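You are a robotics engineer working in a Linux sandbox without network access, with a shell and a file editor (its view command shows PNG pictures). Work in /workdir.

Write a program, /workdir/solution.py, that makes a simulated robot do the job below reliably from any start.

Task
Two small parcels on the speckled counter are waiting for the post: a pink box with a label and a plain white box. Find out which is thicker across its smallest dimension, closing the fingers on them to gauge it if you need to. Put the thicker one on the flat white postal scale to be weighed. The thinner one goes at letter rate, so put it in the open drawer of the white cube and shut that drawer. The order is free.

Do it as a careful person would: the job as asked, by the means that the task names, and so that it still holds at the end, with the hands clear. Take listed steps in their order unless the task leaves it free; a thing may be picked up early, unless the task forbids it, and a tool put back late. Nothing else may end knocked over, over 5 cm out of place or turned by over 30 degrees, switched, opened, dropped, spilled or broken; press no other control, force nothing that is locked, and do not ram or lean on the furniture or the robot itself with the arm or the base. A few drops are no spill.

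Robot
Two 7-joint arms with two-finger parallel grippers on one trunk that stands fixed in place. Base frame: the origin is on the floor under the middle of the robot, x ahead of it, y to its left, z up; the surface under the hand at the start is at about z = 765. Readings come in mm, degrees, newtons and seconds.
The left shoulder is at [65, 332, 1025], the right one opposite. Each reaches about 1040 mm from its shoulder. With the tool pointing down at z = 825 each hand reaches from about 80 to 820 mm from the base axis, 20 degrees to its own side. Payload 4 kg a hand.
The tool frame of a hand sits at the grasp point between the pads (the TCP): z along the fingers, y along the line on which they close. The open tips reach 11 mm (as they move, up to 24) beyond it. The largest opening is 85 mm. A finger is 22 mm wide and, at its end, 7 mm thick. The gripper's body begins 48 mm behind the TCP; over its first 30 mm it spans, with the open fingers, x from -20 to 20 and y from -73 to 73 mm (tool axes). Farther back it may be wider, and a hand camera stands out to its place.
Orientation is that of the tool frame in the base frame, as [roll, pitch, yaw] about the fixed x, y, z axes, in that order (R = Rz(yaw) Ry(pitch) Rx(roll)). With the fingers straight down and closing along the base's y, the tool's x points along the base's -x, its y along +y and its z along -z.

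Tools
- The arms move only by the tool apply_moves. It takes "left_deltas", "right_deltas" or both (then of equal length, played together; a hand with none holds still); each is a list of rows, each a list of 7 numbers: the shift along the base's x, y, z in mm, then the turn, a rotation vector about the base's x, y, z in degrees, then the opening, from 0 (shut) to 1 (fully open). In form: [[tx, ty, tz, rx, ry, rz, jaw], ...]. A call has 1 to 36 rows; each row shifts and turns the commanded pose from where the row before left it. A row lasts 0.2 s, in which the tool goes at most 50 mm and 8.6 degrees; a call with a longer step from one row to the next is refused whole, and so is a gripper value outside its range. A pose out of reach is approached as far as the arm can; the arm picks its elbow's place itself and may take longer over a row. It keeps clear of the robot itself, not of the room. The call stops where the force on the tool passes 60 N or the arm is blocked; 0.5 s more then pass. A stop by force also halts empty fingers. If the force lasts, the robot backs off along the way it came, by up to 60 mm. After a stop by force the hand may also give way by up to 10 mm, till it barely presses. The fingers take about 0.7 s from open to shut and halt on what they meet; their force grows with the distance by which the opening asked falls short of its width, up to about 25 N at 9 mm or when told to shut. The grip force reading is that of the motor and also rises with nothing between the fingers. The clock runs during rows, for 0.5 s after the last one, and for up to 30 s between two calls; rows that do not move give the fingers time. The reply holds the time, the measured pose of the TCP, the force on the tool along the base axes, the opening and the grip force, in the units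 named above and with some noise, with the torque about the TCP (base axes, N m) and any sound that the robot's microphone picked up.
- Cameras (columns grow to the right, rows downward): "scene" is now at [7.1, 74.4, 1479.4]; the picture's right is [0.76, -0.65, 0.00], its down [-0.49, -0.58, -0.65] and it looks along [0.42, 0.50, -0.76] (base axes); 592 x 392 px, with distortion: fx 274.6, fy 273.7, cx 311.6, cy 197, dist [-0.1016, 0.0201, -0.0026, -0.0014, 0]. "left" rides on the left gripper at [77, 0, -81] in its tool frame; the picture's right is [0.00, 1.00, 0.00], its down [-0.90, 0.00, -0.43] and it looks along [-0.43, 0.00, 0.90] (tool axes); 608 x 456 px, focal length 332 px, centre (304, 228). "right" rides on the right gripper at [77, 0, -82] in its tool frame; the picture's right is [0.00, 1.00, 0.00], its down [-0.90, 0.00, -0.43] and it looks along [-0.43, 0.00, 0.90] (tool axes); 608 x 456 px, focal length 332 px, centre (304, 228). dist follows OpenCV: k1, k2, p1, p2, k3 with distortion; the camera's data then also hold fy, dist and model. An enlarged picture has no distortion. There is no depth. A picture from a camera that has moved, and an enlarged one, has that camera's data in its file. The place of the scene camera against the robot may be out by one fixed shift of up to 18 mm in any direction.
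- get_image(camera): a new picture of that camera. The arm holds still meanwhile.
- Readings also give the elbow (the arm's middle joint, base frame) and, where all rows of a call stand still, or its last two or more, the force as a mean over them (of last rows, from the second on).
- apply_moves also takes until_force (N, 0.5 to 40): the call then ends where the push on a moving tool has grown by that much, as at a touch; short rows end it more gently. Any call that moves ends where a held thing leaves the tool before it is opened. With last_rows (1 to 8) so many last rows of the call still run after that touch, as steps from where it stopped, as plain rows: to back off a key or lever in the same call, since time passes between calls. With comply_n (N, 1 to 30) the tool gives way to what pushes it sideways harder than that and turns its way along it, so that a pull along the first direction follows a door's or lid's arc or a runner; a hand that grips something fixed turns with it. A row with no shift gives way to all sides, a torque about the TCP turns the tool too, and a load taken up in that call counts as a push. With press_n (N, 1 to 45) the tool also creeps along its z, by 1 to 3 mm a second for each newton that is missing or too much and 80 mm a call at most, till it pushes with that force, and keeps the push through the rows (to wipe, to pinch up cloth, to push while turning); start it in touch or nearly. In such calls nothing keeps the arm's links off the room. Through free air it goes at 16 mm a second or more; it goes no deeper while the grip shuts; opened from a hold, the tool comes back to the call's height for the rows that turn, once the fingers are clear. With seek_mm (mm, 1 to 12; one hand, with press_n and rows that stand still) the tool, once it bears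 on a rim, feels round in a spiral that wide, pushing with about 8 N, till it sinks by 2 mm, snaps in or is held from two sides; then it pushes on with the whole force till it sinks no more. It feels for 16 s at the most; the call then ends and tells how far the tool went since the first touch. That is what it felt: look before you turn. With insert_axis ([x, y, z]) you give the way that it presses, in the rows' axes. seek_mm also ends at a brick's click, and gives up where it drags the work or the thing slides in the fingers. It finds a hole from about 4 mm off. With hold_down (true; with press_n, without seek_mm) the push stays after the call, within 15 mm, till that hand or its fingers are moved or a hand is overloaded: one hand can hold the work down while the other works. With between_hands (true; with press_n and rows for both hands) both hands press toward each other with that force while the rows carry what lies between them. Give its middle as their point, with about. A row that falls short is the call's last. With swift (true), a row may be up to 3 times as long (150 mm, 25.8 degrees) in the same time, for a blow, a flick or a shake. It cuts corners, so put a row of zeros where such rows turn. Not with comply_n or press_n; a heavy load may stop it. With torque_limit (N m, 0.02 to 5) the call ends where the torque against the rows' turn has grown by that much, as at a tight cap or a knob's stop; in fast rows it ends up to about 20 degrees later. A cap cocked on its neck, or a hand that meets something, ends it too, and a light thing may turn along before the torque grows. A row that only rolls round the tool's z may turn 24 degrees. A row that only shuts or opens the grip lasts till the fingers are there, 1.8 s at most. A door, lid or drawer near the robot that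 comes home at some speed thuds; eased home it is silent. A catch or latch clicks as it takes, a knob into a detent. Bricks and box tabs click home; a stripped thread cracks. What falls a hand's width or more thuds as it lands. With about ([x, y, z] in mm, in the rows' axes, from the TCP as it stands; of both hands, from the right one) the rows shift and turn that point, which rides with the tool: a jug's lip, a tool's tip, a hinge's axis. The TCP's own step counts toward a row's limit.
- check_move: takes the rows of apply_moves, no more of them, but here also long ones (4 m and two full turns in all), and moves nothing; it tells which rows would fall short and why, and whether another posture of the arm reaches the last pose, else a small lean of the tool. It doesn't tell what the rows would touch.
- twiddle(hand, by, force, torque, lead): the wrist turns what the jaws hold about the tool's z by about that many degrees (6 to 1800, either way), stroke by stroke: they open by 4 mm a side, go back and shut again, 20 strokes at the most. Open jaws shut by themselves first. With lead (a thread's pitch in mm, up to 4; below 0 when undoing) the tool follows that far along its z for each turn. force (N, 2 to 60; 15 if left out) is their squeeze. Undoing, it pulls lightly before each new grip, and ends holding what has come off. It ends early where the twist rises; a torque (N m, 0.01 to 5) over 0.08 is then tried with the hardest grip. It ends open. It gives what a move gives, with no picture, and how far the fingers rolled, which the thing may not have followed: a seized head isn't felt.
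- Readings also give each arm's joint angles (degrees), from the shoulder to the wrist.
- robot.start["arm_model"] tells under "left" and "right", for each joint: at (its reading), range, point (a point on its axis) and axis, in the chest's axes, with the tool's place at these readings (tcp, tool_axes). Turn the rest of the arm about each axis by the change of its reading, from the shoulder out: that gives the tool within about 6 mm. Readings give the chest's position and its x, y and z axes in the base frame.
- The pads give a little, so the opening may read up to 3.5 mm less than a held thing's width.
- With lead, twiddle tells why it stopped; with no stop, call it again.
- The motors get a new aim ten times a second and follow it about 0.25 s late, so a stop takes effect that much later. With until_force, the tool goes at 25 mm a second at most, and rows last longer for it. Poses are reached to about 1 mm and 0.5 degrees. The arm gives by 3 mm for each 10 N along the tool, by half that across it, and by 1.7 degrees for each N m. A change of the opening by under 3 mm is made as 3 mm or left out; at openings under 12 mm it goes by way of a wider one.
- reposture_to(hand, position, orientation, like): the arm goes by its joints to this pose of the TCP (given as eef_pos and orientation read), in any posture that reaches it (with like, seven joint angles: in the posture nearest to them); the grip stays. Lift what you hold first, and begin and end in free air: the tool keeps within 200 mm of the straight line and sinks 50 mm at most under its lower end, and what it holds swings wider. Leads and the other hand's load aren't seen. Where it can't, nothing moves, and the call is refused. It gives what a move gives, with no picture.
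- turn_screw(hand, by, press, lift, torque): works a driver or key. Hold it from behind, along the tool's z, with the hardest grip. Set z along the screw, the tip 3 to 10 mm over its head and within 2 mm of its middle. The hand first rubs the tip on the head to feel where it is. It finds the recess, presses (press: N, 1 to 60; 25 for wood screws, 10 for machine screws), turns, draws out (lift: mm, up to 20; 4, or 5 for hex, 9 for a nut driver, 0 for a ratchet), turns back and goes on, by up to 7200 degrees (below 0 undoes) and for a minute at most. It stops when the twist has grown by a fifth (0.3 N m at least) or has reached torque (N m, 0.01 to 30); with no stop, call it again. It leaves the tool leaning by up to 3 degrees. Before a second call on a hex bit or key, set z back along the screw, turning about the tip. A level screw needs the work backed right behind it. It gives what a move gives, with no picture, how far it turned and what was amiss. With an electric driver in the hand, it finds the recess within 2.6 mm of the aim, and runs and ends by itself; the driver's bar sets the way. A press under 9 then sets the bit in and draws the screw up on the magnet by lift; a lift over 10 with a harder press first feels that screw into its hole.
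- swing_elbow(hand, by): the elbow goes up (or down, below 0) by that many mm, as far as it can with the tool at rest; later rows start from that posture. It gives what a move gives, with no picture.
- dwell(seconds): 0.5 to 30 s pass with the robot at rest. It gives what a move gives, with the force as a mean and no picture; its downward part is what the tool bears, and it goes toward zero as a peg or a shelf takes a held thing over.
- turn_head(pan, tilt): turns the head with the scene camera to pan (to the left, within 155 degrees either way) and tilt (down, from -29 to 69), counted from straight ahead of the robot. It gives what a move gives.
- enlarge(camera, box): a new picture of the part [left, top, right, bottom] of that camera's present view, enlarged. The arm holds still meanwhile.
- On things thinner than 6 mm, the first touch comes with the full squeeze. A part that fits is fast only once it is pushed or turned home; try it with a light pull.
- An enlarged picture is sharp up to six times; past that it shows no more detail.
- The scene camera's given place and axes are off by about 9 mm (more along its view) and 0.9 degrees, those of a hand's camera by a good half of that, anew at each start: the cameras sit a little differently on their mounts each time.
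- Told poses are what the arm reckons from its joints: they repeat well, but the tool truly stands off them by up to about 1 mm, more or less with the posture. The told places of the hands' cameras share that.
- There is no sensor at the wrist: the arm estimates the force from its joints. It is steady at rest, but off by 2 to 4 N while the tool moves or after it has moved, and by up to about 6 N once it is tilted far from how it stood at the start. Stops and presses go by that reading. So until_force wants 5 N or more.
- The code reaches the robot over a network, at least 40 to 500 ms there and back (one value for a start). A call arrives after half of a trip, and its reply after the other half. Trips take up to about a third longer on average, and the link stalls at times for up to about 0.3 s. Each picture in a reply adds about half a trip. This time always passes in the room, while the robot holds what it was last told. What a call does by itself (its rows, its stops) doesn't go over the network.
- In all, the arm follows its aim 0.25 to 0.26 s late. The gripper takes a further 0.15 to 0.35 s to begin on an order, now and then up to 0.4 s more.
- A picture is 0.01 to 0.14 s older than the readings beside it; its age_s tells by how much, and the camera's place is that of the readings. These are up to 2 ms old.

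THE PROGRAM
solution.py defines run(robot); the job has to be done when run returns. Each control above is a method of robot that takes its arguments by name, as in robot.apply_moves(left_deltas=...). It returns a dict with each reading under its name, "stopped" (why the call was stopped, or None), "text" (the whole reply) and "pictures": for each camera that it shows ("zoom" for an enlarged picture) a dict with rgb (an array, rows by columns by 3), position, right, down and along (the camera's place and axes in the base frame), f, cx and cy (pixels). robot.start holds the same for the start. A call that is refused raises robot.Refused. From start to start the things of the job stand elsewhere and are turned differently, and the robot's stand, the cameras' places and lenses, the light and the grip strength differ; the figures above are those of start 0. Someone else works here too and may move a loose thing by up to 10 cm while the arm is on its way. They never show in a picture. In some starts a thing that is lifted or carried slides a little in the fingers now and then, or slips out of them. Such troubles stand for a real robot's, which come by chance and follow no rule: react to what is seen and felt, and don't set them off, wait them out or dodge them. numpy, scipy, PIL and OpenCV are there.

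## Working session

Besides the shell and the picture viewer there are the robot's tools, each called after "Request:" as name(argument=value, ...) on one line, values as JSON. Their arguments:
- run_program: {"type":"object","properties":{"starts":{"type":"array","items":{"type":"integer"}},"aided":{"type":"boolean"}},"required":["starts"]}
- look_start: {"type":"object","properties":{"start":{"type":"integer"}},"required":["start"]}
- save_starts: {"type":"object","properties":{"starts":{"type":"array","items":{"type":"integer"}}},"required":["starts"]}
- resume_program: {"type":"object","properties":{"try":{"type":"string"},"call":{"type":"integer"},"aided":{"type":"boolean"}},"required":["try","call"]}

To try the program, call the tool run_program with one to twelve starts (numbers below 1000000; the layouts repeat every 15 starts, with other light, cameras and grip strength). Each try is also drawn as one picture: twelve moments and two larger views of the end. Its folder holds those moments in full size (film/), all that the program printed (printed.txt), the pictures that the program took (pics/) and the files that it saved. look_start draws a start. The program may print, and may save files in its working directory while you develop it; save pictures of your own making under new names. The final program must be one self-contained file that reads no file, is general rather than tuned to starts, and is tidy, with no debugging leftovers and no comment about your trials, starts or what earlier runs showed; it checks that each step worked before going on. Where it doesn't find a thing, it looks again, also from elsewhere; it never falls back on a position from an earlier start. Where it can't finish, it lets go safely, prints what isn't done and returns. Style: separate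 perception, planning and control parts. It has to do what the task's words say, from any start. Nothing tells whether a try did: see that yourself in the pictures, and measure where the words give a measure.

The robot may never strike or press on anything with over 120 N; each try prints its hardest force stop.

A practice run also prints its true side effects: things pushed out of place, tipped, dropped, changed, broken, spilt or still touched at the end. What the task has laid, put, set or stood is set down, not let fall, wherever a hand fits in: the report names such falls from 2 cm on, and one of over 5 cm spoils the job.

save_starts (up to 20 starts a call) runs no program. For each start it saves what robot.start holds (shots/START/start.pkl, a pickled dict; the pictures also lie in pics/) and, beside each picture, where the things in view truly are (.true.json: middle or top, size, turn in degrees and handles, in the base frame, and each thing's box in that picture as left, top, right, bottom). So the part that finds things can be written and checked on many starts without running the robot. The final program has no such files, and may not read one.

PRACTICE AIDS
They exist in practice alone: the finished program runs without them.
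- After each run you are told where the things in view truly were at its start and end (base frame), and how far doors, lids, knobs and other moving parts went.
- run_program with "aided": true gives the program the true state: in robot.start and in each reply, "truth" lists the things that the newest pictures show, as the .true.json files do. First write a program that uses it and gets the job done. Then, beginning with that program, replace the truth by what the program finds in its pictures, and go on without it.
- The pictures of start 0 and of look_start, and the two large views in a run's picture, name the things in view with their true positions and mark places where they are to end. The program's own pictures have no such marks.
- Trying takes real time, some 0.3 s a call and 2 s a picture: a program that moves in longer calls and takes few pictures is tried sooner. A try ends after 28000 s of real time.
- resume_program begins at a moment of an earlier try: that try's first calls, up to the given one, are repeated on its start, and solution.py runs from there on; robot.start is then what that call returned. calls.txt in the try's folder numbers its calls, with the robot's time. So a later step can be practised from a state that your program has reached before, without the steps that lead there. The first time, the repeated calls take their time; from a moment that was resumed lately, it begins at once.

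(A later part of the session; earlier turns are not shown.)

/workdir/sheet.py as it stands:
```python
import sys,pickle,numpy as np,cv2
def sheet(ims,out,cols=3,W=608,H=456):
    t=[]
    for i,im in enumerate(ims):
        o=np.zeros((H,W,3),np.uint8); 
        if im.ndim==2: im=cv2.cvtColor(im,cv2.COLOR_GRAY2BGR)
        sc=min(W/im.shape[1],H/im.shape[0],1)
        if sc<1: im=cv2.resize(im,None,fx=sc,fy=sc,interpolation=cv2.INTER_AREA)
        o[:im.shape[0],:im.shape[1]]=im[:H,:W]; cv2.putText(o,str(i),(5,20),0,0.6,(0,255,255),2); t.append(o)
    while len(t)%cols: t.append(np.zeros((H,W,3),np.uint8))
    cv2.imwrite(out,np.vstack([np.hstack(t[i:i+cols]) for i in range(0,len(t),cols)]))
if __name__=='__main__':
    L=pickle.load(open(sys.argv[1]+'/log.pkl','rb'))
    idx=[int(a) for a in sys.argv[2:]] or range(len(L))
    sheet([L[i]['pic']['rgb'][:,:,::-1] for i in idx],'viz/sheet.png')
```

```bash
cd /workdir && cat src/e_plan.py src/f_ctl.py
```

```text
# ======================================================================================================================
# Planning: hand poses and the ways between them. Each function returns None where it finds no room.
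# ======================================================================================================================

LEAST_ROOM = 3.0
AMPLE_ROOM = 14.0
GRASP_DEPTH, DEEPEST_GRASP = 16.0, 36.0  # of the TCP under a parcel's top
CARRY_HEIGHT = COUNTER_HEIGHT + 45  # of a carried parcel's foot: low, yet it may slide in the fingers
DRAW_BACK = 60.0

HOME = Pose(np.array([400.0, 380.0, 1100.0]), 90)
HOME_POSTURE = [-8, 5, 0, 90, 0, 85, -82]
RIGHT_HAND_REST = np.array([330.0, -400.0, 1120.0])
SURVEY = [Pose(np.array(position, float), *angles) for position, angles in [
    ((380, 450, 1100), (90, 0)), ((330, 180, 1100), (90, 0)), ((620, 130, 1100), (0, 0)), ((640, 420, 1100), (0, 12)),
    ((560, 60, 1100), (-90, 0)), ((500, 330, 1100), (-90, 0)), ((300, 450, 1080), (-90, -15))]]


def survey_poses(attempt):
    """Views over the whole counter from where nothing stands in the way; each further attempt looks from elsewhere."""
    shift = [(0, 0, 0), (60, -70, -50), (-50, -30, -70)][attempt % 3]
    return [replace(pose.shifted(shift), heading=pose.heading * (1 - 0.2 * (attempt % 3))) for pose in SURVEY]


def room_at(pose, parts, obstacles, shifts=np.zeros((1, 3))):
    """The least gap between the obstacles and boxes that ride with the hand, for each shift of the hand."""
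    return gaps([pose.carry(part) for part in parts], obstacles, shifts)


def has_room(poses, parts, obstacles, needed):
    """Whether the straight ways from pose to pose leave this much room."""
    return all(room_at(pose, parts, obstacles)[0] >= needed
               for start, goal in zip(poses, poses[1:]) for pose in start.steps_to(goal, 15, 10))


def close_views(scene, point):
    """Three poses that look down on a point of the counter from different sides."""
    poses = []
    for heading in (80, 0, -80):
        pose = Pose(point * LEVEL + turn("z", heading) @ [30, 0, 0] + UP * TRAVEL_HEIGHT, heading)
        pose = replace(pose, position=np.clip(pose.position, [260, -100, 0], [760, scene.cube.origin[1] - 200, 2000]))
        while room_at(pose, hand_parts(MAX_OPENING), scene.obstacles())[0] < 25:
            pose = pose.shifted([0, -10, 0])
        poses.append(pose)
    return poses


def drawer_views(cube):
    """Three poses over the open drawer that between them see all of its floor."""
    across = cube.drawer_middle - 30
    return [Pose(cube.to_world([across, side, TRAVEL_HEIGHT - COUNTER_HEIGHT]), cube.yaw + 90, tilt)
            for side, tilt in ((-110, 12), (-55, 8), (10, 0))]


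def side_view(cube):
    """A pose from which the drawer's side shows, however far it is open."""
    return Pose(cube.to_world([-290, -215, 265]), cube.yaw - 90, -5)


def plan_route(start, goal, parts, obstacles):
    """The shortest way with at most one corner that leaves ample room, or as much as its ends have."""
    needed = min(AMPLE_ROOM, *(room_at(pose, parts, obstacles)[0] - 1 for pose in (start, goal)))
    if needed < 1:
        return None
    height = max(start.position[2], goal.position[2])
    corners = [np.array([x, y, height]) for x in range(280, 700, 50) for y in range(-50, 700, 50)]
    corners.sort(key=lambda corner: span(corner, start.position) + span(corner, goal.position))
    routes = [[goal]] + [[replace(end, position=corner), goal] for corner in corners for end in (goal, start)]
    if max(abs(start.tilt), abs(goal.tilt)) > 30:  # turning at a slant would swing the wrist past the shoulder
        routes.insert(0, [Pose(end.position, end.heading) for end in (start, goal)] + [goal])
    return next((route for route in routes if all(map(within_reach, route[:-1]))
                 and has_room([start] + route, parts, obstacles, needed)), None)


def plan_exit(pose, parts, obstacles, height):
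    """The way back along the fingers and up towards a height, swerving where that gives more room; and its room."""
    drawn = -pose.axes[:, 2] * np.clip((height - pose.position[2]) / -pose.axes[2, 2], 0, DRAW_BACK)
    rise = max(height - pose.position[2] - drawn[2], 0)
    while rise > 10 and not within_reach(pose.shifted(drawn + UP * rise)):
        rise -= 10

    def way(swerve, begin, end):
        return np.array([0 * UP, drawn, drawn + UP * min(begin, rise),
                         drawn + swerve + UP * min(end, rise), drawn + swerve + UP * rise])

    def room(ways):
        shares = np.linspace(0, 1, 5)[:, None]
        shifts = ways[:, :-1, None] * (1 - shares) + ways[:, 1:, None] * shares
        return room_at(pose, parts, obstacles, shifts.reshape(-1, 3)).reshape(len(ways), -1)

    ways = way(0 * UP, 0, 0)[None]
    if room(ways)[0, 5:].min() < AMPLE_ROOM and rise > 0:
        swerves = sorted(itertools.product(range(-36, 37, 12), range(-36, 37, 12), [0]), key=np.linalg.norm)
        ways = np.array([way(np.array(swerve), *ramp) for swerve in swerves for ramp in ((0, 45), (20, 55), (0, 90))])
    rooms = np.minimum(room(ways), AMPLE_ROOM)
    best = np.argmax(np.round(rooms[:, 5:].min(1) + rooms.mean(1), 1))
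    corners = [shift for shift, last in zip(ways[best][1:], ways[best]) if np.linalg.norm(shift - last) > 1]
    return [pose.shifted(shift) for shift in corners], float(rooms[best].min())


@dataclass(frozen=True)
class Reach:
    """A pose among the things, with the way out from it; the way in is the same backwards."""
    pose: Pose
    opening: float
    way_out: list
    room: float


def approachable(pose):
    return within_reach(pose) and within_reach(pose.shifted(-DRAW_BACK * pose.axes[:, 2]))


def best_reach(options, parts_for, obstacles, height):
    """Of options (cost, pose, opening), the cheapest once a lack of room is added to the cost."""
    def total(cost, room):
        return cost + 2 * max(AMPLE_ROOM - room, 0)

    placed = [(total(cost, room), cost, pose, opening) for cost, pose, opening in options if approachable(pose)
              for room in room_at(pose, parts_for(opening), obstacles) if room >= LEAST_ROOM]
    best, lowest = None, np.inf
    for bound, cost, pose, opening in sorted(placed, key=lambda option: option[0])[:25]:
        if bound >= lowest:
            break
        way_out, room = plan_exit(pose, parts_for(opening), obstacles, height)
        if room >= LEAST_ROOM and total(cost, room) < lowest:
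            best, lowest = Reach(pose, opening, way_out, room), total(cost, room)
    return best


def fingertips(pose, opening):
    return np.concatenate([pose.carry(part).corners for part in hand_parts(opening)[:2]])


def grasp_options(box):
    """Grasps from above across the narrower side, upright or leaning, central or not."""
    width, length, height = box.size
    for side, lean, share in itertools.product((1, -1), (0, 15, -15, 30, -30), (0, 0.25, -0.25)):
        closing, down = side * box.axes[:, 0], -box.axes[:, 2]
        along = np.cross(closing, down)
        pose = Pose.of(box.centre + share * length * along + (GRASP_DEPTH - height / 2) * down,
                       np.column_stack([along, closing, down]) @ turn("y", lean))
        pose = pose.shifted(down / down[2] * max(box.bottom + 3.5 - fingertips(pose, width)[:, 2].min(), 0))
        cost = 0.4 * np.hypot(pose.tilt, pose.roll) + 0.3 * abs(share * length) + 0.02 * pose.twist
        yield from with_openings(cost, pose, width)


def turning_options(box, label):
    """Slanting grasps that allow a quarter turn towards lying label up: the side that the hand leans to comes up."""
    up = box.axes[:, 2]
    sides = [sense * box.axes[:, 1 - across] for across in (0, 1) for sense in (1, -1)
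             if box.size[across] <= WIDEST_GRASP]
    for side, lean in itertools.product(sides, (45, 38, 52)):
        if label @ side < max(label @ other for other in sides) - 0.5:
            continue
        back = np.cos(np.radians(lean)) * up + np.sin(np.radians(lean)) * side
        closing = np.cross(min(up, side, key=box.extent), back)  # the camera is on top when the hand is lowest
        closing /= np.linalg.norm(closing)
        pose = Pose.of(box.centre, np.column_stack([np.cross(back, closing), closing, -back]))
        tips = fingertips(pose, box.extent(closing)) - box.centre
        drawn = max(0, box.extent(back) / 2 - DEEPEST_GRASP,
                    *((3.5 - box.extent(top) / 2 - (tips @ top).min()) / (back @ top) for top in (up, side)))
        yield from with_openings(0.3 * abs(lean - 45) + 0.05 * pose.twist, pose.shifted(back * drawn),
                                 box.extent(closing))


def with_openings(cost, pose, width):
    return [(cost - 0.01 * opening, pose, opening)
            for opening in {min(width + spare, MAX_OPENING) for spare in (36, 22, 13)}]


def plan_grasp(scene, colour, options_for=grasp_options):
    box = scene.parcels[colour]
    return best_reach(options_for(box), hand_parts, scene.obstacles(colour, box.bottom) + [box], TRAVEL_HEIGHT)


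def plan_turn(scene, colour, label):
    """A grasp for turning a parcel that lies on the counter."""
    box = scene.parcels[colour]
    if scene.ground(box.centre) != COUNTER_HEIGHT or box.tilt > 5:
        return None
    return plan_grasp(scene, colour, partial(turning_options, label=label))


def drag_options(box, shift, obstacles):
    """Poses of the shut hand, upright or leaning, with its fingertips on a parcel's top and room to go by a shift."""
    ahead = shift / np.linalg.norm(shift)
    to_edge = 1 / np.max(np.abs(ahead @ box.axes) / (box.size / 2))
    leans = [(0, 0)] + list(itertools.product((6, 14, 24), range(0, 360, 45)))
    for heading, (lean, side), share in itertools.product(range(-180, 180, 45), leans, (0, 0.6)):
        spot = box.to_world(UP * box.size / 2) + share * to_edge * ahead
        pose = Pose.of(spot, turn("z", side) @ turn("y", lean) @ turn("z", -side) @ Pose(spot, heading).axes)
        pose = pose.shifted(-pose.axes[:, 2] * finger_reach(0))
        pose = pose.shifted(UP * (spot[2] - fingertips(pose, 0)[:, 2].min()))
        if room_at(pose, hand_parts(0), obstacles, np.outer((0, 0.5, 1), shift)).min() >= LEAST_ROOM:
            yield 0.3 * lean + 5 * share + 0.02 * pose.twist, pose, 0


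def plan_drag(scene, colour):
    """For a hemmed-in parcel: where the fingertips press on it, and a shift that draws it into the open."""
    def frees(shift):
        return plan_grasp(scene.supposing(colour, replace(box, centre=box.centre + shift)), colour)

    box = scene.parcels[colour]
    obstacles = scene.obstacles(colour, box.bottom)
    shifts = np.array([turn("z", angle) @ [length, 0, 0] for length in (20, 40, 65, 90) for angle in range(0, 360, 30)])
    passing = np.min([gaps([box], obstacles, share * shifts) for share in (0.25, 0.5, 0.75, 1)], 0)
    shifts = shifts[passing > min(gaps([box], obstacles)[0] - 1, LEAST_ROOM)]
    column = Box(box.centre + UP * 150, box.size + UP * 300, turn("z", box.yaw))
    openness = np.minimum(gaps([column], obstacles, shifts), 50) - 0.1 * np.linalg.norm(shifts, axis=1)
    shifts = shifts[np.argsort(-openness)][:16]
    for shift in itertools.chain(filter(frees, shifts), shifts):
        touch = best_reach(drag_options(box, shift, obstacles), hand_parts, obstacles, TRAVEL_HEIGHT)
        if touch:
            return touch, shift
    return None


def hover_over(reach, box):
    """The pose on the way in at which the fingertips are still just clear of the parcel's top."""
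    sunk = box.size[2] / 2 - box.to_local(fingertips(reach.pose, reach.opening))[:, 2].min()
    back = -reach.pose.axes[:, 2]
    return reach.pose.shifted(back * min((sunk + 18) / (back @ box.axes[:, 2]), DRAW_BACK))


@dataclass(frozen=True)
class Place:
    """Somewhere to set a parcel down."""
    name: str
    surface: Box
    spots: list                # each a cost, a point for the parcel's middle and a heading for the hand
    rim: float                 # the height at which the parcel's foot comes in over the place
    way_in: np.ndarray = None  # from over a spot to where the parcel waits before it comes in

    def bears(self, box):
        return self.surface.covers(box.corners, 4).all() and abs(box.bottom - self.surface.top) < 8 and box.tilt < 6


def on_the_scale(scene):
    """The parcel comes in low over the front edge, long side first, so that it would not topple should it slip."""
    pan, facing = scene.pan, scene.scale.axes[:, 0] * np.sign(scene.scale.axes[0, 0])
    spots = [(0.5 * abs(y) + 0.1 * abs(twist), pan.to_world([0, y, 0]), bearing(facing) + twist)
             for y in (0, -15) for twist in (0, 90, -90, 180)]
    return Place("on the scale", pan, spots, pan.top + 10, -facing * (SCALE_SIZE[0] / 2 + 62))


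def in_the_drawer(scene):
    cube = scene.cube
    spots = [(0.2 * abs(x) + 0.05 * abs(y + 25) + 0.1 * abs(heading - 90),
              cube.to_world([cube.drawer_middle + x, y, 0]), cube.yaw + heading)
             for x in (0, -7, -14) for y in (-25, -55, 5, 35) for heading in (90, 0, -90)]
    return Place("in the drawer", cube.drawer_floor, spots, COUNTER_HEIGHT + cube.RIM + 40,
                 cube.to_world([0, -265, 0]) - cube.origin)


def on_the_counter(scene, colour, hand):
    """Free spots of the counter; the best are in the open and near to how the hand stands."""
    x, y, _ = scene.cube.origin
    surface = Box.between((max(x - 370, 290), x), (100, y - 260), (COUNTER_HEIGHT - 10, COUNTER_HEIGHT))
    points = grid(COUNTER_HEIGHT, 30).reshape(-1, 3)
    points = points[surface.covers(points, -30)]
    rooms = gaps([Box.between((-1, 1), (-1, 1), (0, 200))], scene.obstacles(colour), points)
    spots = [(0.03 * span(point, hand.position) + 0.2 * max(120 - room, 0) + 0.03 * abs(heading - hand.heading),
              point, heading) for point, room in zip(points, rooms) if room > 75 for heading in range(-120, 180, 15)]
    return Place("on the counter", surface, sorted(spots, key=lambda spot: spot[0]), CARRY_HEIGHT)


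def plan_release(scene, colour, place, held, label=None):
    """Where the hand stands when the parcel that it holds rests on the place, with its third axis up.

    Given where its label faces in the tool frame, the parcel is set down so that it can be turned further if need be.
    """
    opening = min(held.size[0] + 13, MAX_OPENING)
    parts, obstacles = hand_parts(opening) + [held], scene.obstacles(colour, place.surface.top)

    def turnable(pose):
        astray = [replace(pose.shifted([-6, 0, 0]), heading=pose.heading + error) for error in (-4, 4)]
        return all(plan_turn(scene.supposing(colour, hand.carry(held)), colour, hand.axes @ label) for hand in astray)

    def suits(pose):
        return (approachable(pose) and room_at(pose, parts, obstacles)[0] >= LEAST_ROOM
                and (label is None or label @ held.axes[:, 2] > 0.5 or turnable(pose)))

    def options():
        for cost, spot, heading in place.spots:
            axes = turn("z", heading - bearing(held.axes[0])) @ held.axes.T
            middle = spot * LEVEL + UP * (place.surface.top + held.size[2] / 2)
            pose = Pose.of(middle - axes @ held.centre, axes)
            if suits(pose):
                yield cost + 0.01 * pose.twist, pose, opening

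    return best_reach(itertools.islice(options(), 30), lambda _: parts, obstacles, place.rim + height_over_foot(held))


def height_over_foot(held):
    return held.size[2] / 2 - held.axes[:, 2] @ held.centre


def plan_carry(scene, colour, held, start, goal):
    """A low way for a held parcel, if it can be had one from which it would fall on nothing but the counter."""
    parts, obstacles = hand_parts(held.size[0]) + [held], scene.obstacles(colour)
    fallen = replace(held, centre=held.centre - start.axes[2] * (start.carry(held).bottom - COUNTER_HEIGHT))
    route = None
    if all(scene.ground(pose.position) == COUNTER_HEIGHT for pose in (start, goal)):
        route = plan_route(start, goal, parts + [fallen], obstacles)
    route = route or plan_route(start, goal, parts, obstacles)
    if route is None:
        high = [pose.at_height(TRAVEL_HEIGHT + 20) for pose in (start, goal)]
        over = plan_route(*high, parts, obstacles)
        route = over and [high[0]] + over + [goal]
    return route


def plan_push(cube):
    """For shutting the drawer with the fingertips beside its handle: the way there, and the pose when it is home."""
    tilt = 55
    tips = finger_reach(0) * np.sin(np.radians(tilt)) + 11 * np.cos(np.radians(tilt))
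    before = cube.drawer_face - tips - 20
    ready = Pose(cube.to_world([before, -70, 120]), cube.yaw, tilt)
    home = replace(ready, position=cube.to_world([cube.FRONT - tips, -70, 120]))
    return [ready.at_height(TRAVEL_HEIGHT), ready], home


# ======================================================================================================================
# Control: the robot's calls
# ======================================================================================================================

MAX_ROWS = 36
FAST, CAREFUL, SLOW, CREEP = 36.0, 16.0, 5.0, 2.0  # mm a row
SQUEEZE = 3.2  # mm by which the opening asked falls short of a parcel's width: firm, yet light for a carton


class Setback(Exception):
    """A step did not work out; it may when it is tried afresh."""


class Arm:
    """The left arm with its gripper and camera."""

    def __init__(self, robot):
        self.robot, self.reading = robot, robot.start
        self.opening, self.holding = MAX_OPENING, False
        self.mount = np.zeros(6)

    @property
    def pose(self):
        axes = Rotation.from_euler("xyz", self.reading["left_orientation"], degrees=True).as_matrix()
        return Pose.of(self.reading["left_eef_pos"], axes)

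    @property
    def width(self):
        return self.reading["left_gripper_width"]

    @property
    def grip_force(self):
        return self.reading["left_gripper_force"]

    @property
    def force(self):
        return np.array(self.reading["left_contact_force"])

    def command(self, control, **arguments):
        try:
            self.reading = control(**arguments)
        except self.robot.Refused as refusal:
            raise Setback(f"the robot refused a move ({refusal})") from refusal

    def get_ready(self):
        """Takes the right hand out of the way and the left one home, with its elbow up and its wrist unwound."""
        rows = 14
        left = [*(HOME.position - self.pose.position), 0, 0, (HOME.heading - self.pose.heading - 90) % 360 - 270]
        right = [*(RIGHT_HAND_REST - self.reading["right_eef_pos"]), 0, 0, -70]
        self.command(self.robot.apply_moves, left_deltas=[[*(np.array(left) / rows).tolist(), 1]] * rows,
                     right_deltas=[[*(np.array(right) / rows).tolist(), 1]] * rows)
        self.unwind()

    def unwind(self):
        """Goes home by the joints from high in free air."""
        self.command(self.robot.reposture_to, hand="left", position=HOME.position.tolist(),
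                     orientation=[180, 0, HOME.heading], like=HOME_POSTURE)

    def look(self):
        picture = self.robot.get_image(camera="left")["pictures"]["left"]
        return View(picture, self.pose, self.width, self.mount)

    def move(self, poses, stride=FAST, **guard):
        """Goes through the poses in straight lines. Tells whether it ended early at a touch, given until_force."""
        track = [self.pose]
        for pose in poses:
            track += track[-1].steps_to(pose, stride)
        rows = [[*(b.position - a.position).tolist(),
                 *Rotation.from_matrix(b.axes @ a.axes.T).as_rotvec(degrees=True).tolist(), self.opening / MAX_OPENING]
                for a, b in zip(track, track[1:])]
        for first in range(0, len(rows), MAX_ROWS):
            self.command(self.robot.apply_moves, left_deltas=rows[first:first + MAX_ROWS], **guard)
            stopped = self.reading["stopped"] or ""
            if self.holding and (self.grip_force < 1.5 or "left the tool" in stopped):
                self.holding = False
                raise Setback("it slipped out of the fingers")
            if "until_force" in guard and "as much as was asked" in stopped:
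                return True
            if stopped:
                raise Setback(f"the arm {stopped}")
        if np.linalg.norm(self.pose.position - track[-1].position) > 10:
            raise Setback("the arm fell short of its aim")
        return False

    def feel_along(self, poses):
        """A guarded move through what should be free air."""
        if self.move(poses, SLOW, until_force=8):
            raise Setback("the hand touched something on its way")

    def touch(self, shift):
        """Creeps along a shift till the hand or its load bears on something. Tells whether it does."""
        return self.move([self.pose.shifted(shift)], CREEP, until_force=6)

    def push(self, goal, most):
        """Pushes on to a pose, unless that takes more than so much force. Tells whether it got there."""
        way = goal.position - self.pose.position
        for _ in range(4):
            if not self.move([goal], SLOW, until_force=14):
                return True
            if -self.force @ way / np.linalg.norm(way) > most:
                break
        return False

    def set_opening(self, opening):
        self.opening, self.holding = float(np.clip(opening, 0, MAX_OPENING)), False
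        self.command(self.robot.apply_moves, left_deltas=[[0, 0, 0, 0, 0, 0, self.opening / MAX_OPENING]])

    def gauge(self, expected):
        """Closes the fingers in small steps till they bear on something about this wide, and tells its width."""
        for opening in np.arange(min(expected + 6, self.opening - 3.3), expected - 8, -3.3):
            self.set_opening(opening)
            if self.grip_force > 1.5:
                return self.width + 0.25 * (self.width - self.opening)
        raise Setback("the fingers closed on nothing")

    def grip(self, expected):
        width = self.gauge(expected)
        if abs(width - self.opening - SQUEEZE) > 0.7:
            self.set_opening(width + 3.5)
            self.set_opening(width - SQUEEZE)
        if self.grip_force < 3:
            raise Setback("the fingers did not take hold")
        self.holding = True
```

```bash
cd /workdir && cat src/g_job.py src/z_dev.py test_edge.py test_drop.py test_both.py
```

```text
# ======================================================================================================================
# The job
# ======================================================================================================================

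ATTEMPTS = 12
SURVEYS = 3
TURNS = 8
DOUBT = 6.0  # mm: a smaller difference in thickness than this is not trusted from afar


class CannotFinish(Exception):
    """A part of the job is beyond further tries."""


class Job:
    def __init__(self, robot):
        self.arm = Arm(robot)
        self.scene = None
        self.colour = None  # of the parcel that is being dealt with
        self.held = None    # that parcel in the tool frame, its first axis across the fingers, its third to go up
        self.label = None   # where the label faces, once the pink parcel may have tumbled

    @property
    def parcel(self):
        return self.scene.parcels[self.colour]

    @parcel.setter
    def parcel(self, box):
        self.scene.parcels[self.colour] = box

    # Getting about and looking

    def travel(self, goal, opening=MAX_OPENING):
        """Takes the empty hand from one pose in free air to another, with the narrower of the two openings."""
        if opening < self.arm.opening:
            self.arm.set_opening(opening)
        route = plan_route(self.arm.pose, goal, hand_parts(self.arm.opening), self.scene.obstacles())
        if route is None:
            raise Setback("there is no free way for the hand")
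        self.arm.move(route)
        if opening > self.arm.opening:
            self.arm.set_opening(opening)

    def rise(self):
        """Draws the empty hand out from among the things."""
        if self.arm.pose.position[2] < TRAVEL_HEIGHT - 10:
            way_out, _ = plan_exit(self.arm.pose, hand_parts(self.arm.opening), self.scene.obstacles(), TRAVEL_HEIGHT)
            self.arm.move(way_out, CAREFUL)

    def go_home(self):
        """Takes the empty hand home and puts the arm's posture right, which wanders as the hand turns and slants."""
        self.travel(HOME)
        self.arm.unwind()

    def views_from(self, poses):
        views = []
        for pose in poses:
            self.travel(pose)
            views.append(self.arm.look())
        return views

    def survey(self):
        """Calibrates the camera and finds the four things, looking again from elsewhere while one is missing."""
        for attempt in range(SURVEYS):
            views = []
            for pose in survey_poses(attempt):
                self.arm.move([pose])
                views.append(self.arm.look())
            self.arm.mount = calibrate_mount(views)
            views = [replace(view, mount=self.arm.mount) for view in views]
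            found = {"cube": find_cube(views), "scale": find_scale(views)}
            if None not in found.values():
                found |= {colour: find_parcel(views, colour, found["cube"], found["scale"])
                          for colour in ("pink", "white")}
            missing = [name for name, thing in found.items() if thing is None]
            if not missing:
                self.scene = Scene(found.pop("cube"), found.pop("scale"), found)
                return
            print(f"Not seen yet: {', '.join(missing)}.")
        raise CannotFinish(f"not found: {', '.join(missing)}")

    def relocate(self):
        """Looks for the parcel round where it should be and in the drawer, then all over the counter."""
        cube, near = self.scene.cube, self.parcel.centre
        searches = [(close_views(self.scene, near), near, 220)]
        if cube.opening > 100:
            inside = (drawer_views(cube), cube.to_world([cube.drawer_middle, 0, 0]), 200)
            searches.insert(0 if cube.drawer_floor.covers(near, 10) else 1, inside)
        searches += [(survey_poses(attempt), HOME.position, 600) for attempt in range(SURVEYS)]
        for poses, middle, radius in searches:
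            views = self.views_from(poses)
            box = refind_parcel(views, self.colour, self.scene, middle, radius)
            if box is not None:
                self.parcel = box
                self.label = label_side(views, box) if self.colour == "pink" else None
                return
        raise CannotFinish("it is nowhere to be seen")

    def check_held(self):
        view = self.arm.look()
        self.held = track_held(view, self.colour, self.held) or self.held
        return view

    def check_scale(self, view, parcel):
        self.scene.scale = shifted_scale(replace(view, blinds=(parcel,)), self.scene.scale) or self.scene.scale

    def check_drawer(self):
        """Looks how far the drawer stands open."""
        cube = self.scene.cube
        opening = drawer_opening(self.views_from([side_view(cube)]), cube)
        if abs(opening - cube.opening) > 15:
            self.scene.cube = replace(cube, opening=opening)
        return opening

    # Taking a parcel

    def approach(self, reach):
        """Goes to just above a pose at the parcel and has a last look. Returns the pose, corrected by that look."""
        expected = self.parcel
        self.travel(reach.way_out[-1], reach.opening)
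        self.arm.move(reach.way_out[-2::-1] + [hover_over(reach, expected)], CAREFUL)
        seen = track_parcel(self.arm.look(), self.colour, expected)
        if seen is None or span(seen.centre, expected.centre) > 5:
            raise Setback("it is not where it was")
        self.parcel = seen
        return reach.pose.shifted(seen.centre - expected.centre)

    def drag_free(self):
        """Draws the parcel away from what hems it in, with the fingertips on its top."""
        drag = plan_drag(self.scene, self.colour)
        if drag is None:
            raise CannotFinish("there is no room for the fingers at it")
        reach, shift = drag
        pose = self.approach(reach)
        if not self.arm.touch(pose.position - self.arm.pose.position + 8 * pose.axes[:, 2]):
            raise Setback("the fingertips did not meet it")
        self.arm.move([self.arm.pose.shifted(shift)], SLOW, press_n=6)
        self.parcel = replace(self.parcel, centre=self.parcel.centre + shift)
        self.rise()
        self.relocate()

    def find_grasp(self):
        """A grasp across the parcel's narrower side, after making room for one if need be."""
        if self.parcel.size[0] > WIDEST_GRASP:
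            raise CannotFinish("it lies so that it is too wide for the fingers")
        grasp = plan_grasp(self.scene, self.colour)
        if grasp is None:
            self.drag_free()
            grasp = plan_grasp(self.scene, self.colour)
        if grasp is None:
            raise Setback("there is no room for the fingers round it")
        return grasp

    def pick_up(self, grasp):
        self.arm.feel_along([self.approach(grasp)])
        hand = self.arm.pose
        held = self.parcel.along(hand.axes[:, 1], UP).seen_from(hand.position, hand.axes)
        self.arm.grip(held.size[0])
        self.held = replace(held, centre=held.centre * [1, 0, 1])
        lift = max(CARRY_HEIGHT - self.parcel.bottom, 25)
        self.arm.move([hand.shifted(hand.axes[:, 2] * lift / hand.axes[2, 2])], CAREFUL)
        self.check_held()

    def turn_label_up(self):
        """Turns a parcel that has tumbled back to how it lay, a quarter turn at a time, on the open counter."""
        for _ in range(TURNS):
            if self.label is None or self.label @ self.parcel.axes[:, 2] > 0.5:
                return
            self.go_home()
            grasp = plan_turn(self.scene, self.colour, self.label)
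            self.pick_up(grasp or self.find_grasp())
            if grasp:
                across, along, _ = self.held.axes.T
                self.held = self.held.along(across, -along * np.sign(along[2]))
            self.set_aside(self.arm.pose.axes.T @ self.label)
            self.go_home()
            self.relocate()
        print(f"The {self.colour} parcel could not be turned label up.")

    # Putting it down

    def plan_release(self, place, label=None):
        release = plan_release(self.scene, self.colour, place, self.held, label)
        if release is None:
            raise Setback(f"held like this, it cannot be set down {place.name}")
        return release

    def carry(self, goal):
        route = plan_carry(self.scene, self.colour, self.held, self.arm.pose, goal)
        if route is None:
            raise Setback("there is no free way to carry it")
        self.arm.move(route, CAREFUL)

    def lift_out(self, height):
        """Raises the held parcel from among the things."""
        parts, obstacles = hand_parts(self.arm.width) + [self.held], self.scene.obstacles(self.colour)
        self.arm.feel_along(plan_exit(self.arm.pose, parts, obstacles, height)[0])

    def has_room_to(self, goal, place):
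        return has_room([self.arm.pose, goal], hand_parts(self.arm.width) + [self.held],
                        self.scene.obstacles(self.colour, place.surface.top), LEAST_ROOM)

    def bring(self, place_in):
        """Carries the held parcel over a place, low for as long as can be. Returns how to set it down."""
        place = place_in(self.scene)
        release = self.plan_release(place)
        if place.surface.covers(self.arm.pose.carry(self.held).centre):
            low = release.pose.at_height(self.arm.pose.position[2])
            if self.has_room_to(low, place):
                self.arm.feel_along([low])
                return replace(release, way_out=[low])
            self.lift_out(release.way_out[-1].position[2])
        else:
            self.carry(release.way_out[-1].shifted(place.way_in).at_height(CARRY_HEIGHT + height_over_foot(self.held)))
            view = self.check_held()
            if place_in is on_the_scale:
                self.check_scale(view, self.arm.pose.carry(self.held))
                if span(self.scene.pan.centre, place.surface.centre) > 1:
                    return self.bring(place_in)
            release = self.plan_release(place)
            self.arm.move([self.arm.pose.at_height(release.way_out[-1].position[2])], CAREFUL)
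        if self.has_room_to(release.way_out[-1], place):
            self.arm.move([release.way_out[-1]], CAREFUL)
        else:
            self.carry(release.way_out[-1])
        return release

    def set_down(self, release, level):
        """Lowers the held parcel till it rests on a surface at this level, lets go and draws the hand out."""
        if release.way_out[-1].position[2] > release.pose.position[2] + 25:
            above = release.pose.shifted(-release.pose.axes[:, 2] * 18)
            self.arm.move(release.way_out[-2::-1] + [above], SLOW, until_force=8)
        for _ in range(3):
            self.check_held()
            gap = self.arm.pose.carry(self.held).bottom - level
            if gap > 45:
                raise Setback("the hand touched something on its way")
            self.arm.touch(-UP * (max(gap, 0) + 10))
            if self.arm.pose.carry(self.held).bottom - level < 6:
                self.let_go(release.opening)
                return
        raise Setback("it does not come down on the surface")

    def set_aside(self, label=None):
        """Sets the held parcel down on a free spot of the counter."""
        if self.scene.cube.drawer_floor.covers(self.arm.pose.position, 10):
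            self.lift_out(TRAVEL_HEIGHT)
        release = self.plan_release(on_the_counter(self.scene, self.colour, self.arm.pose), label)
        self.carry(release.way_out[-1])
        self.set_down(release, COUNTER_HEIGHT)

    def let_go(self, opening):
        if self.held is not None:
            self.parcel, self.held = self.scene.settled(self.arm.pose.carry(self.held)), None
        self.arm.set_opening(opening)
        self.rise()

    def free_hand(self):
        """Empties the hand after a setback and takes it up; what it still holds is set down on the counter."""
        if self.arm.holding:
            with suppress(Setback):
                self.set_aside()
        if self.arm.holding:
            with suppress(Setback):
                self.arm.move([self.arm.pose.at_height(COUNTER_HEIGHT)], SLOW, until_force=6)
        self.let_go(max(self.arm.opening, self.arm.width + 16) if self.arm.opening else 0)

    def confirm(self, place_in):
        """Checks that the parcel is seen to rest on the place."""
        view = self.arm.look()
        seen = track_parcel(view, self.colour, self.parcel)
        if seen is None:
            self.relocate()
        else:
            self.parcel = seen
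        if place_in is on_the_scale:
            self.check_scale(view, self.parcel)
        place = place_in(self.scene)
        if not place.bears(self.parcel):
            raise Setback(f"it does not rest well {place.name}")

    def with_parcel(self, colour, action):
        """Does something with a parcel; after each setback it frees the hand, finds the parcel and begins afresh."""
        self.colour, self.label = colour, None
        for attempt in range(ATTEMPTS):
            try:
                if attempt:
                    self.free_hand()
                    self.go_home()
                    self.relocate()
                return action()
            except Setback as setback:
                print(f"Setback with the {colour} parcel: {setback}.")
        raise CannotFinish("none of the tries worked")

    # The steps

    def measure(self):
        """The parcel's thickness: between the fingers if it stands on edge, else by a close look."""
        if self.parcel.size[2] < self.parcel.size[0]:
            views = self.views_from(close_views(self.scene, self.parcel.centre))
            box, support = fit_size(views, self.colour, self.parcel)
            if support < CLEAR_SUPPORT:
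                raise Setback("it is not where it was")
            return box.size.min()
        grasp = self.find_grasp()
        self.arm.feel_along([self.approach(grasp)])
        thickness = self.arm.gauge(self.parcel.size[0])
        self.let_go(grasp.opening)
        return thickness

    def compare(self):
        """The colours of the thinner and the thicker parcel."""
        thickness = {colour: box.size.min() for colour, box in self.scene.parcels.items()}
        if abs(thickness["pink"] - thickness["white"]) < DOUBT:
            thickness = {colour: self.with_parcel(colour, self.measure) for colour in thickness}
        print("Thickness: " + ", ".join(f"{colour} {value:.0f} mm" for colour, value in thickness.items()) + ".")
        return sorted(thickness, key=thickness.get)

    def deliver(self, colour, place_in):
        def attempt():
            self.turn_label_up()
            self.pick_up(self.find_grasp())
            self.set_down(self.bring(place_in), place_in(self.scene).surface.top)
            self.confirm(place_in)

        try:
            self.with_parcel(colour, attempt)
        except CannotFinish:
            self.free_hand()
            if not place_in(self.scene).bears(self.parcel):
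                raise
            self.confirm(place_in)
            print(f"The {colour} parcel fell into its place and could not be laid afresh.")
        print(f"The {colour} parcel is {place_in(self.scene).name}.")

    def shut_drawer(self):
        for _ in range(3):
            way, home = plan_push(self.scene.cube)
            inward = turn("z", self.scene.cube.yaw)[:, 0]
            try:
                self.travel(way[0], opening=0)
                self.arm.move(way[1:], CAREFUL)
                if self.arm.push(home.shifted(-12 * inward), most=22):
                    self.arm.move([home.shifted(8 * inward)], 1, until_force=7)
                self.arm.move([self.arm.pose.shifted(-70 * inward), self.arm.pose.shifted(-110 * inward + 110 * UP)])
            except Setback as setback:
                print(f"Setback with the drawer: {setback}.")
                self.rise()
            opening = self.check_drawer()
            if opening < 6:
                print("The drawer is shut.")
                return
        raise CannotFinish(f"the drawer stays open by {opening:.0f} mm")

    def post(self, colour):
        self.check_drawer()
        self.deliver(colour, in_the_drawer)
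        self.shut_drawer()

    def weigh(self, colour):
        self.deliver(colour, on_the_scale)

    def steps(self):
        """The two halves of the job; the thicker parcel goes first if it may be in the way of the thinner one."""
        thin, thick = self.compare()
        steps = [(f"posting the {thin} parcel in the drawer and shutting it", partial(self.post, thin)),
                 (f"putting the {thick} parcel on the scale", partial(self.weigh, thick))]
        grasp = plan_grasp(self.scene, thin)
        return steps if grasp and grasp.room > 10 and abs(grasp.pose.tilt) < 5 else steps[::-1]

    def try_to(self, name, step):
        """Does a step and returns its result; where it cannot be finished, says so and frees the hand."""
        try:
            return step()
        except (Setback, CannotFinish) as trouble:
            print(f"Not done: {name} ({trouble}).")
            if self.scene is not None:
                with suppress(Setback):
                    self.free_hand()
            return None

    def prepare(self):
        self.arm.get_ready()
        self.survey()
        return self.steps()


def run(robot):
    job = Job(robot)
    steps = job.try_to("finding and comparing the parcels, nor any of the rest", job.prepare)
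    if steps:
        for name, step in steps + [("taking the hand clear", partial(job.travel, HOME))]:
            job.try_to(name, step)


# ---- dev logging only ----
import pickle, time, traceback, builtins
_out = open('out.txt', 'w', buffering=1)
_LOG = []
def _d(*a): builtins.print(*a, file=_out)
def print(*a): builtins.print(*a); _d('##', *a)
np.set_printoptions(precision=1, suppress=True, linewidth=200)
def _fmt(x):
    if isinstance(x, Box): return f'Box({x.centre} {x.size} yaw={x.yaw:.0f} tilt={x.tilt:.0f})'
    if isinstance(x, Pose): return f'Pose({x.position} {x.angles})'
    if isinstance(x, Reach): return f'Reach({_fmt(x.pose)} open={x.opening:.0f} room={x.room:.1f} out={[p.position.round().tolist() for p in x.way_out]})'
    if isinstance(x, Cube): return f'Cube({x.origin} {x.yaw:.1f} {x.opening:.0f})'
    if isinstance(x, (list, tuple)): return '[' + ', '.join(map(_fmt, x)) + ']'
    return str(x)
_last = {}
def _trace(name):
    f = globals()[name]
    def g(*a, **k):
        t = time.process_time(); r = f(*a, **k)
        if name in ('best_of', 'fit_box'): _last['s'] = r[1]; return r
        _d(f'  {name} -> {_fmt(r)} t={time.process_time()-t:.1f}', f"s={_last.get('s',0):.2f}" if name.startswith(('track','refind','shifted','find')) else '')
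        if name.startswith(('track_p', 'track_h', 'shifted_s', 'refind')) and _LOG:
            b = r if r is None or name != 'track_held' else a[0].hand.carry(r)
            _LOG[-1].setdefault('fits', []).append((name, None if b is None else (b.centre, b.size, b.axes), _last.get('s')))
        return r
    globals()[name] = g
for _n in 'best_of fit_box calibrate_mount find_cube find_scale find_parcel refind_parcel track_parcel track_held label_side shifted_scale drawer_opening plan_grasp plan_release plan_carry plan_drag'.split():
    if _n in globals(): _trace(_n)
class _Spy:
    def __init__(s, robot): s.r = robot; s.start = robot.start; s.Refused = robot.Refused; s.state = robot.start; s.n = 0
    def __getattr__(s, name):
        f = getattr(s.r, name)
        def g(**k):
            r = f(**k); s.n += 1
            if name == 'get_image':
                who = traceback.extract_stack()[-3].name
                _LOG.append(dict(tag=who, cam='left', pic=r['pictures']['left'], truth=r.get('truth'), state={k: v for k, v in s.state.items() if k not in ('pictures', 'truth')}))
                _d(f'{s.n} pic {len(_LOG)-1} {who}')
            else:
                s.state = r
                who = '/'.join(fr.name for fr in traceback.extract_stack()[-5:-2])
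                extra = {k: v for k, v in r.items() if k not in s.start and 'joints allow' not in k and k != 'truth' and 'mean force' not in k and not k.startswith('stopped')}
                _d(s.n, who, r['time_s'], r['left_eef_pos'], np.round(r['left_orientation']), 'q', np.round(r['left_joint angles']).astype(int), 'F', r['left_contact_force'], 'w', r['left_gripper_width'], r['left_gripper_force'], (r['stopped'] or '')[:70], extra or '')
            return r
        return g
_run = run
def run(robot):
    try: _run(_Spy(robot))
    except Exception:
        _d(traceback.format_exc()); raise
    finally: pickle.dump(_LOG, open('log.pkl', 'wb'))


# ---- test only: lets the white parcel go on the move, round the scale's edge ----
import os
_rng = np.random.default_rng(int.from_bytes(os.urandom(4), 'little'))
_count = [0]
_room_to = Job.has_room_to
def _test(self, goal, place):
    if self.colour == 'white' and _count[0] < 4 and span(self.arm.pose.position, goal.position) > 125:
        _count[0] += 1
        way = goal.position - self.arm.pose.position
        n = int(np.ceil(np.linalg.norm(way) / CAREFUL)); k = int(_rng.integers(1, 4))
        a, b = self.arm.opening / 85, (self.arm.width + 14) / 85
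        rows = [[*(way / n).tolist(), 0, 0, 0, a if i < k else b] for i in range(k + 2)]
        self.arm.command(self.arm.robot.apply_moves, left_deltas=rows)
        self.arm.opening, self.arm.holding = b * 85, False
        _d(f'## test drop row {k}, pan x {place.surface.centre[0]:.0f}')
        raise Setback('test drop')
    return _room_to(self, goal, place)
Job.has_room_to = _test
Job.post = lambda self, colour: None


# ---- test only: lets each parcel go once at an awkward spot ----
import os
_rng = np.random.default_rng(int.from_bytes(os.urandom(4), 'little'))
_dropped = set()
_room_to = Job.has_room_to
def _test(self, goal, place):
    c = self.colour
    if c == 'pink' and c not in _dropped and not place.surface.covers(self.arm.pose.position):
        _dropped.add(c)
        if c == 'pink':
            off = _rng.uniform(-165, -110)
            spot = goal.shifted([0, self.scene.cube.origin[1] + off - goal.position[1], 0])
            if _rng.random() < .4: spot = replace(spot, heading=spot.heading - _rng.uniform(50, 90), position=spot.position - [20, 0, 0])
        else:
            off = _rng.uniform(-108, -78)
            spot = goal.shifted([off, 0, 0])
        self.arm.move([spot], CAREFUL)
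        _d(f'## test drop {c} at {off:.0f}')
        self.arm.set_opening(self.arm.width + 6)
        raise Setback('test drop')
    return _room_to(self, goal, place)
Job.has_room_to = _test


# ---- test only: lets each parcel go once at an awkward spot ----
import os
_rng = np.random.default_rng(int.from_bytes(os.urandom(4), 'little'))
_dropped = set()
_room_to = Job.has_room_to
def _test(self, goal, place):
    c = self.colour
    if c == 'pink' and c not in _dropped and not place.surface.covers(self.arm.pose.position):
        _dropped.add(c)
        if c == 'pink':
            off = _rng.uniform(-165, -110)
            spot = goal.shifted([0, self.scene.cube.origin[1] + off - goal.position[1], 0])
            if _rng.random() < .4: spot = replace(spot, heading=spot.heading - _rng.uniform(50, 90), position=spot.position - [20, 0, 0])
        else:
            off = _rng.uniform(-108, -78)
            spot = goal.shifted([off, 0, 0])
        self.arm.move([spot], CAREFUL)
        _d(f'## test drop {c} at {off:.0f}')
        self.arm.set_opening(self.arm.width + 6)
        raise Setback('test drop')
    return _room_to(self, goal, place)
Job.has_room_to = _test
DOUBT = 100.0
```

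```bash
cd /workdir && cat dev.py ik.py show.py brief.py edit.py; ls runs/014*
```

```text
import pickle,glob,time,os,sys
import numpy as np
for _f in sorted(glob.glob('/workdir/src/[a-y]_*.py')): exec(compile(open(_f).read(),_f,'exec'))
from sheet import sheet
RUNS=sorted(glob.glob('/workdir/runs/00[57]_*'),key=lambda d:int(d.split('start')[1]))
def mkview(l,mount=np.zeros(6)):
    s=l['state']; R=Rotation.from_euler('xyz',s['left_orientation'],degrees=True).as_matrix()
    return View(l['pic'],Pose.of(s['left_eef_pos'],R),s['left_gripper_width'],mount)
def load(d): return pickle.load(open(d+'/log.pkl','rb'))
def calib(d,L,redo=False):
    f=d+'/calib2.pkl'
    if redo or not os.path.exists(f): pickle.dump(calibrate_mount([mkview(l) for l in L if l['tag']=='survey']),open(f,'wb'))
    return pickle.load(open(f,'rb'))
def tbox(t): return Box(np.array(t['centre'],float),np.array(t['size'],float),turn('z',t['yaw']))
def draw(v,boxes,col=(0,255,0),im=None):
    if im is None:
        im=np.ascontiguousarray((255*(v.rgb[:,:,::-1]/255)**.8).astype(np.uint8))
    for b in boxes:
        p=v.project(b.corners)
        for i,j in BOX_EDGES: cv2.line(im,tuple(np.clip(p[i]*8,-1e5,1e5).astype(int).tolist()),tuple(np.clip(p[j]*8,-1e5,1e5).astype(int).tolist()),col,1,cv2.LINE_AA,3)
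    return im
np.set_printoptions(precision=1,suppress=True,linewidth=200)
from dev import *
import re
st=pickle.load(open('shots/0/start.pkl','rb')); M=st['arm_model']['left']
AT=np.array(M['at']); PT=np.array(M['point'])+[0,0,1024.8]; AX=np.array(M['axis']); AX/=np.linalg.norm(AX,axis=1,keepdims=True)
TCP=np.array(M['tcp'])+[0,0,1024.8]; TA=np.array(M['tool_axes']).T; RNG=np.array(M['range'])
def fk(q):
    R=np.eye(3); t=np.zeros(3); ps=[]; ax=[]
    for i in range(7):
        p=R@PT[i]+t; a=R@AX[i]; ps.append(p); ax.append(a)
        Q=Rotation.from_rotvec(a*np.radians(q[i]-AT[i])).as_matrix()
        R=Q@R; t=Q@(t-p)+p
    p=R@TCP+t
    J=np.array([np.r_[np.cross(a,p-o)/1000,a] for a,o in zip(ax,ps)]).T
    return p,R@TA,J,ps
def follow(q,a,b,W=np.ones(7),k=0,qref=None,stride=12):
    q=np.array(q,float)
    for P in a.steps_to(b,stride,2.2):
        for it in range(2):
            p,R,J,_=fk(q)
            e=np.r_[(P.position-p)/1000,Rotation.from_matrix(P.axes@R.T).as_rotvec()]
            Jw=J*W; Ji=W[:,None]*(Jw.T@np.linalg.inv(Jw@Jw.T+1e-5*np.eye(6)))
            dq=Ji@e
            if k: dq+=(np.eye(7)-Ji@J)@np.radians(qref-q)*k
            q+=np.degrees(dq)
    return q
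def moves(d):
    out=[]
    for l in open(d+'/out.txt'):
        m=re.match(r'(\d+) (\S+) ([\d.]+) (\[.*?\]) (\[.*?\]) q (\[.*?\])',l)
        if m:
            p=np.array(eval(m.group(4))); o=[float(x) for x in m.group(5)[1:-1].split()]
            q=np.array([float(x) for x in m.group(6)[1:-1].split()])
            out.append((int(m.group(1)),m.group(2),Pose.of(p,Rotation.from_euler('xyz',o,degrees=True).as_matrix()),q))
    return out
if __name__=='__main__':
    mv=moves('runs/011_start7')
    for (n0,_,a,qa),(n,w,b,qb) in list(zip(mv,mv[1:]))[1:44]:
        if np.abs(qa-qb).max()>8: print(n,qb.astype(int),(follow(qa,a,b)-qb).round().astype(int))
from dev import *
d=sys.argv[1] if '/' in sys.argv[1] else glob.glob('runs/'+sys.argv[1])[0]
L=load(d); m=calibrate_mount([mkview(l) for l in L[:7]]) if not os.path.exists(d+'/calib2.pkl') else calib(d,L)
pickle.dump(m,open(d+'/calib2.pkl','wb'))
ims=[]
for i in map(int,sys.argv[2:]):
    l=L[i]; v=mkview(l,m)
    im=draw(v,[Box(*f[1]) for f in l.get('fits',[]) if f[1] is not None])
    cv2.putText(im,f"{i} {l['tag']} "+' '.join(f"{f[0]}:{f[2]:.2f}" for f in l.get('fits',[])),(30,20),0,0.5,(0,0,255),1)
    ims.append(im)
    for t in l['truth'] or []:
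        if t['name'] in('clip box','tag pack','shelf pack'): print(i,{k:v for k,v in t.items() if k!='box'})
sheet(ims,'viz/sheet.png',cols=min(3,len(ims)))
import sys,glob,re,pickle
for d in sorted(glob.glob(f'runs/{sys.argv[1]}_*'),key=lambda d:int(d.split('start')[1])):
    print('==',d[5:])
    for l in open(d+'/out.txt'):
        if re.search(r'^## (test|Setback|Not|The \w+ parcel (c|f))|refind|label_side|plan_drag|shifted_scale -> B|Traceback|Error|out of reach',l): print('  ',l.rstrip()[:150])
import os; os.chdir('/workdir')
def sub(path, old, new, count=1):
    s=open(path).read()
    assert s.count(old)>=1, (path, old)
    open(path,'w').write(s.replace(old,new,count))
def between(path, start, end, new):
    s=open(path).read()
    i=s.index(start); j=s.index(end,i) if end else len(s)
    open(path,'w').write(s[:i]+new+s[j:])
runs/014_start0:
calls.txt
film
film.png
log.pkl
out.txt
pics
printed.txt
solution.py

runs/014_start4:
calib2.pkl
calls.txt
film
film.png
log.pkl
out.txt
pics
printed.txt
solution.py

runs/014_start6:
calls.txt
film
film.png
log.pkl
out.txt
pics
printed.txt
solution.py

runs/014_start9:
calls.txt
film
film.png
log.pkl
out.txt
pics
printed.txt
solution.py
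```

```bash
cd /workdir && grep -n -E "##|track_|refind|shifted_s|plan_grasp|plan_release" runs/014_start4/out.txt | cut -c1-220
```

```text
22:## Thickness: pink 24 mm, white 48 mm.
23:  plan_grasp -> Reach(Pose([383.7 373.2 786.4] [-37.8  -0.    0. ]) open=85 room=12.3 out=[[384.0, 373.0, 846.0], [384.0, 373.0, 1005.0]]) t=0.2 
24:  plan_grasp -> Reach(Pose([422.8 148.3 848.1] [-22.6  -0.    0. ]) open=84 room=14.0 out=[[423.0, 148.0, 908.0], [423.0, 148.0, 1005.0]]) t=0.2 
29:  track_parcel -> Box([423.9 149.1 814.6] [48.5 88.1 99.1] yaw=67 tilt=0) t=0.2 s=0.74
36:## Setback with the white parcel: the fingers did not take hold.
48:  refind_parcel -> Box([423.6 150.  813.4] [48.5 88.1 99.1] yaw=67 tilt=0) t=7.6 s=0.64
49:  plan_grasp -> Reach(Pose([423.6 150.  846.9] [-22.6  -0.    0. ]) open=84 room=14.0 out=[[424.0, 150.0, 907.0], [424.0, 150.0, 1005.0]]) t=0.1 
54:  track_parcel -> Box([423.3 150.3 813.4] [48.5 88.1 99.1] yaw=67 tilt=0) t=0.2 s=0.48
64:  track_held -> Box([-3.  -2.  36.9] [48.5 88.1 99.1] yaw=90 tilt=1) t=0.7 s=0.32
65:  plan_release -> Reach(Pose([612.  346.8 869.5] [-0.1  1.2  0.2]) open=61 room=14.0 out=[[612.0, 347.0, 880.0]]) t=0.0 
68:## Setback with the white parcel: it slipped out of the fingers.
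80:  refind_parcel -> Box([452.8 255.4 814. ] [48.5 88.1 99.1] yaw=76 tilt=0) t=7.5 s=0.63
81:  plan_grasp -> Reach(Pose([452.8 255.4 847.5] [-13.5  -0.    0. ]) open=84 room=14.0 out=[[453.0, 255.0, 908.0], [453.0, 255.0, 1005.0]]) t=0.1 
86:  track_parcel -> Box([453.3 255.1 814. ] [48.5 88.1 99.1] yaw=77 tilt=0) t=0.2 s=0.44
96:  track_held -> Box([-3.4 -1.9 37.2] [48.5 88.1 99.1] yaw=90 tilt=0) t=0.8 s=0.32
97:  plan_release -> Reach(Pose([612.9 346.9 869.8] [-0.1  0.3  0.1]) open=61 room=14.0 out=[[613.0, 347.0, 880.0]]) t=0.0 
101:  track_held -> Box([-2.8 -1.9 38. ] [48.5 88.1 99.1] yaw=90 tilt=1) t=0.9 s=0.31
102:  shifted_scale -> None t=1.3 s=0.66
103:  plan_release -> Reach(Pose([611.7 346.9 870.6] [-0.1  1.2  0.1]) open=61 room=14.0 out=[[612.0, 347.0, 881.0]]) t=0.0 
106:## test drop row 3, pan x 610
107:## Setback with the white parcel: test drop.
119:  refind_parcel -> None t=8.9 s=0.35
126:  refind_parcel -> None t=8.0 s=0.43
141:  refind_parcel -> None t=21.6 s=0.38
147:## Setback with the white parcel: the arm fell short of its aim.
157:  refind_parcel -> Box([504.5 349.1 827.6] [48.5 88.1 99.1] yaw=90 tilt=23) t=6.5 s=0.56
158:  plan_grasp -> Reach(Pose([491.5 348.3 858.6] [-0.4  7.7  1.5]) open=84 room=14.0 out=[[483.0, 347.0, 918.0], [483.0, 347.0, 1005.0]]) t=0.1 
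163:  track_parcel -> None t=0.2 s=0.37
164:## Setback with the white parcel: it is not where it was.
175:  refind_parcel -> Box([504.6 349.4 826.8] [48.5 88.1 99.1] yaw=90 tilt=23) t=8.3 s=0.60
176:  plan_grasp -> Reach(Pose([491.6 348.4 857.7] [0.1 7.8 1.9]) open=84 room=14.0 out=[[483.0, 346.0, 917.0], [483.0, 346.0, 1005.0]]) t=0.1 
181:  track_parcel -> None t=0.2 s=0.35
182:## Setback with the white parcel: it is not where it was.
193:  refind_parcel -> None t=7.4 s=0.43
200:  refind_parcel -> None t=6.9 s=0.30
215:  refind_parcel -> None t=19.3 s=0.37
221:## Setback with the white parcel: the arm fell short of its aim.
231:  refind_parcel -> Box([504.6 349.3 827.2] [48.5 88.1 99.1] yaw=90 tilt=23) t=11.1 s=0.61
232:  plan_grasp -> Reach(Pose([491.6 348.5 858.1] [0.1 7.8 1.3]) open=84 room=14.0 out=[[484.0, 347.0, 918.0], [484.0, 347.0, 1005.0]]) t=0.1 
237:  track_parcel -> None t=0.2 s=0.36
238:## Setback with the white parcel: it is not where it was.
249:  refind_parcel -> None t=6.4 s=0.42
256:  refind_parcel -> None t=6.8 s=0.33
271:  refind_parcel -> None t=15.8 s=0.39
277:## Setback with the white parcel: the arm fell short of its aim.
287:  refind_parcel -> None t=6.4 s=0.40
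294:  refind_parcel -> None t=11.1 s=0.30
309:  refind_parcel -> None t=25.3 s=0.37
315:## Setback with the white parcel: the arm fell short of its aim.
325:  refind_parcel -> Box([504.9 349.5 827.2] [48.5 88.1 99.1] yaw=90 tilt=23) t=9.6 s=0.59
326:  plan_grasp -> Reach(Pose([491.9 348.7 858.1] [0.1 7.9 1.4]) open=84 room=14.0 out=[[484.0, 347.0, 918.0], [484.0, 347.0, 1005.0]]) t=0.1 
331:  track_parcel -> None t=0.2 s=0.39
332:## Setback with the white parcel: it is not where it was.
343:  refind_parcel -> None t=7.5 s=0.43
350:  refind_parcel -> None t=8.8 s=0.32
365:  refind_parcel -> None t=15.8 s=0.40
371:## Setback with the white parcel: the arm fell short of its aim.
373:## Not done: putting the white parcel on the scale (none of the tries worked).
```

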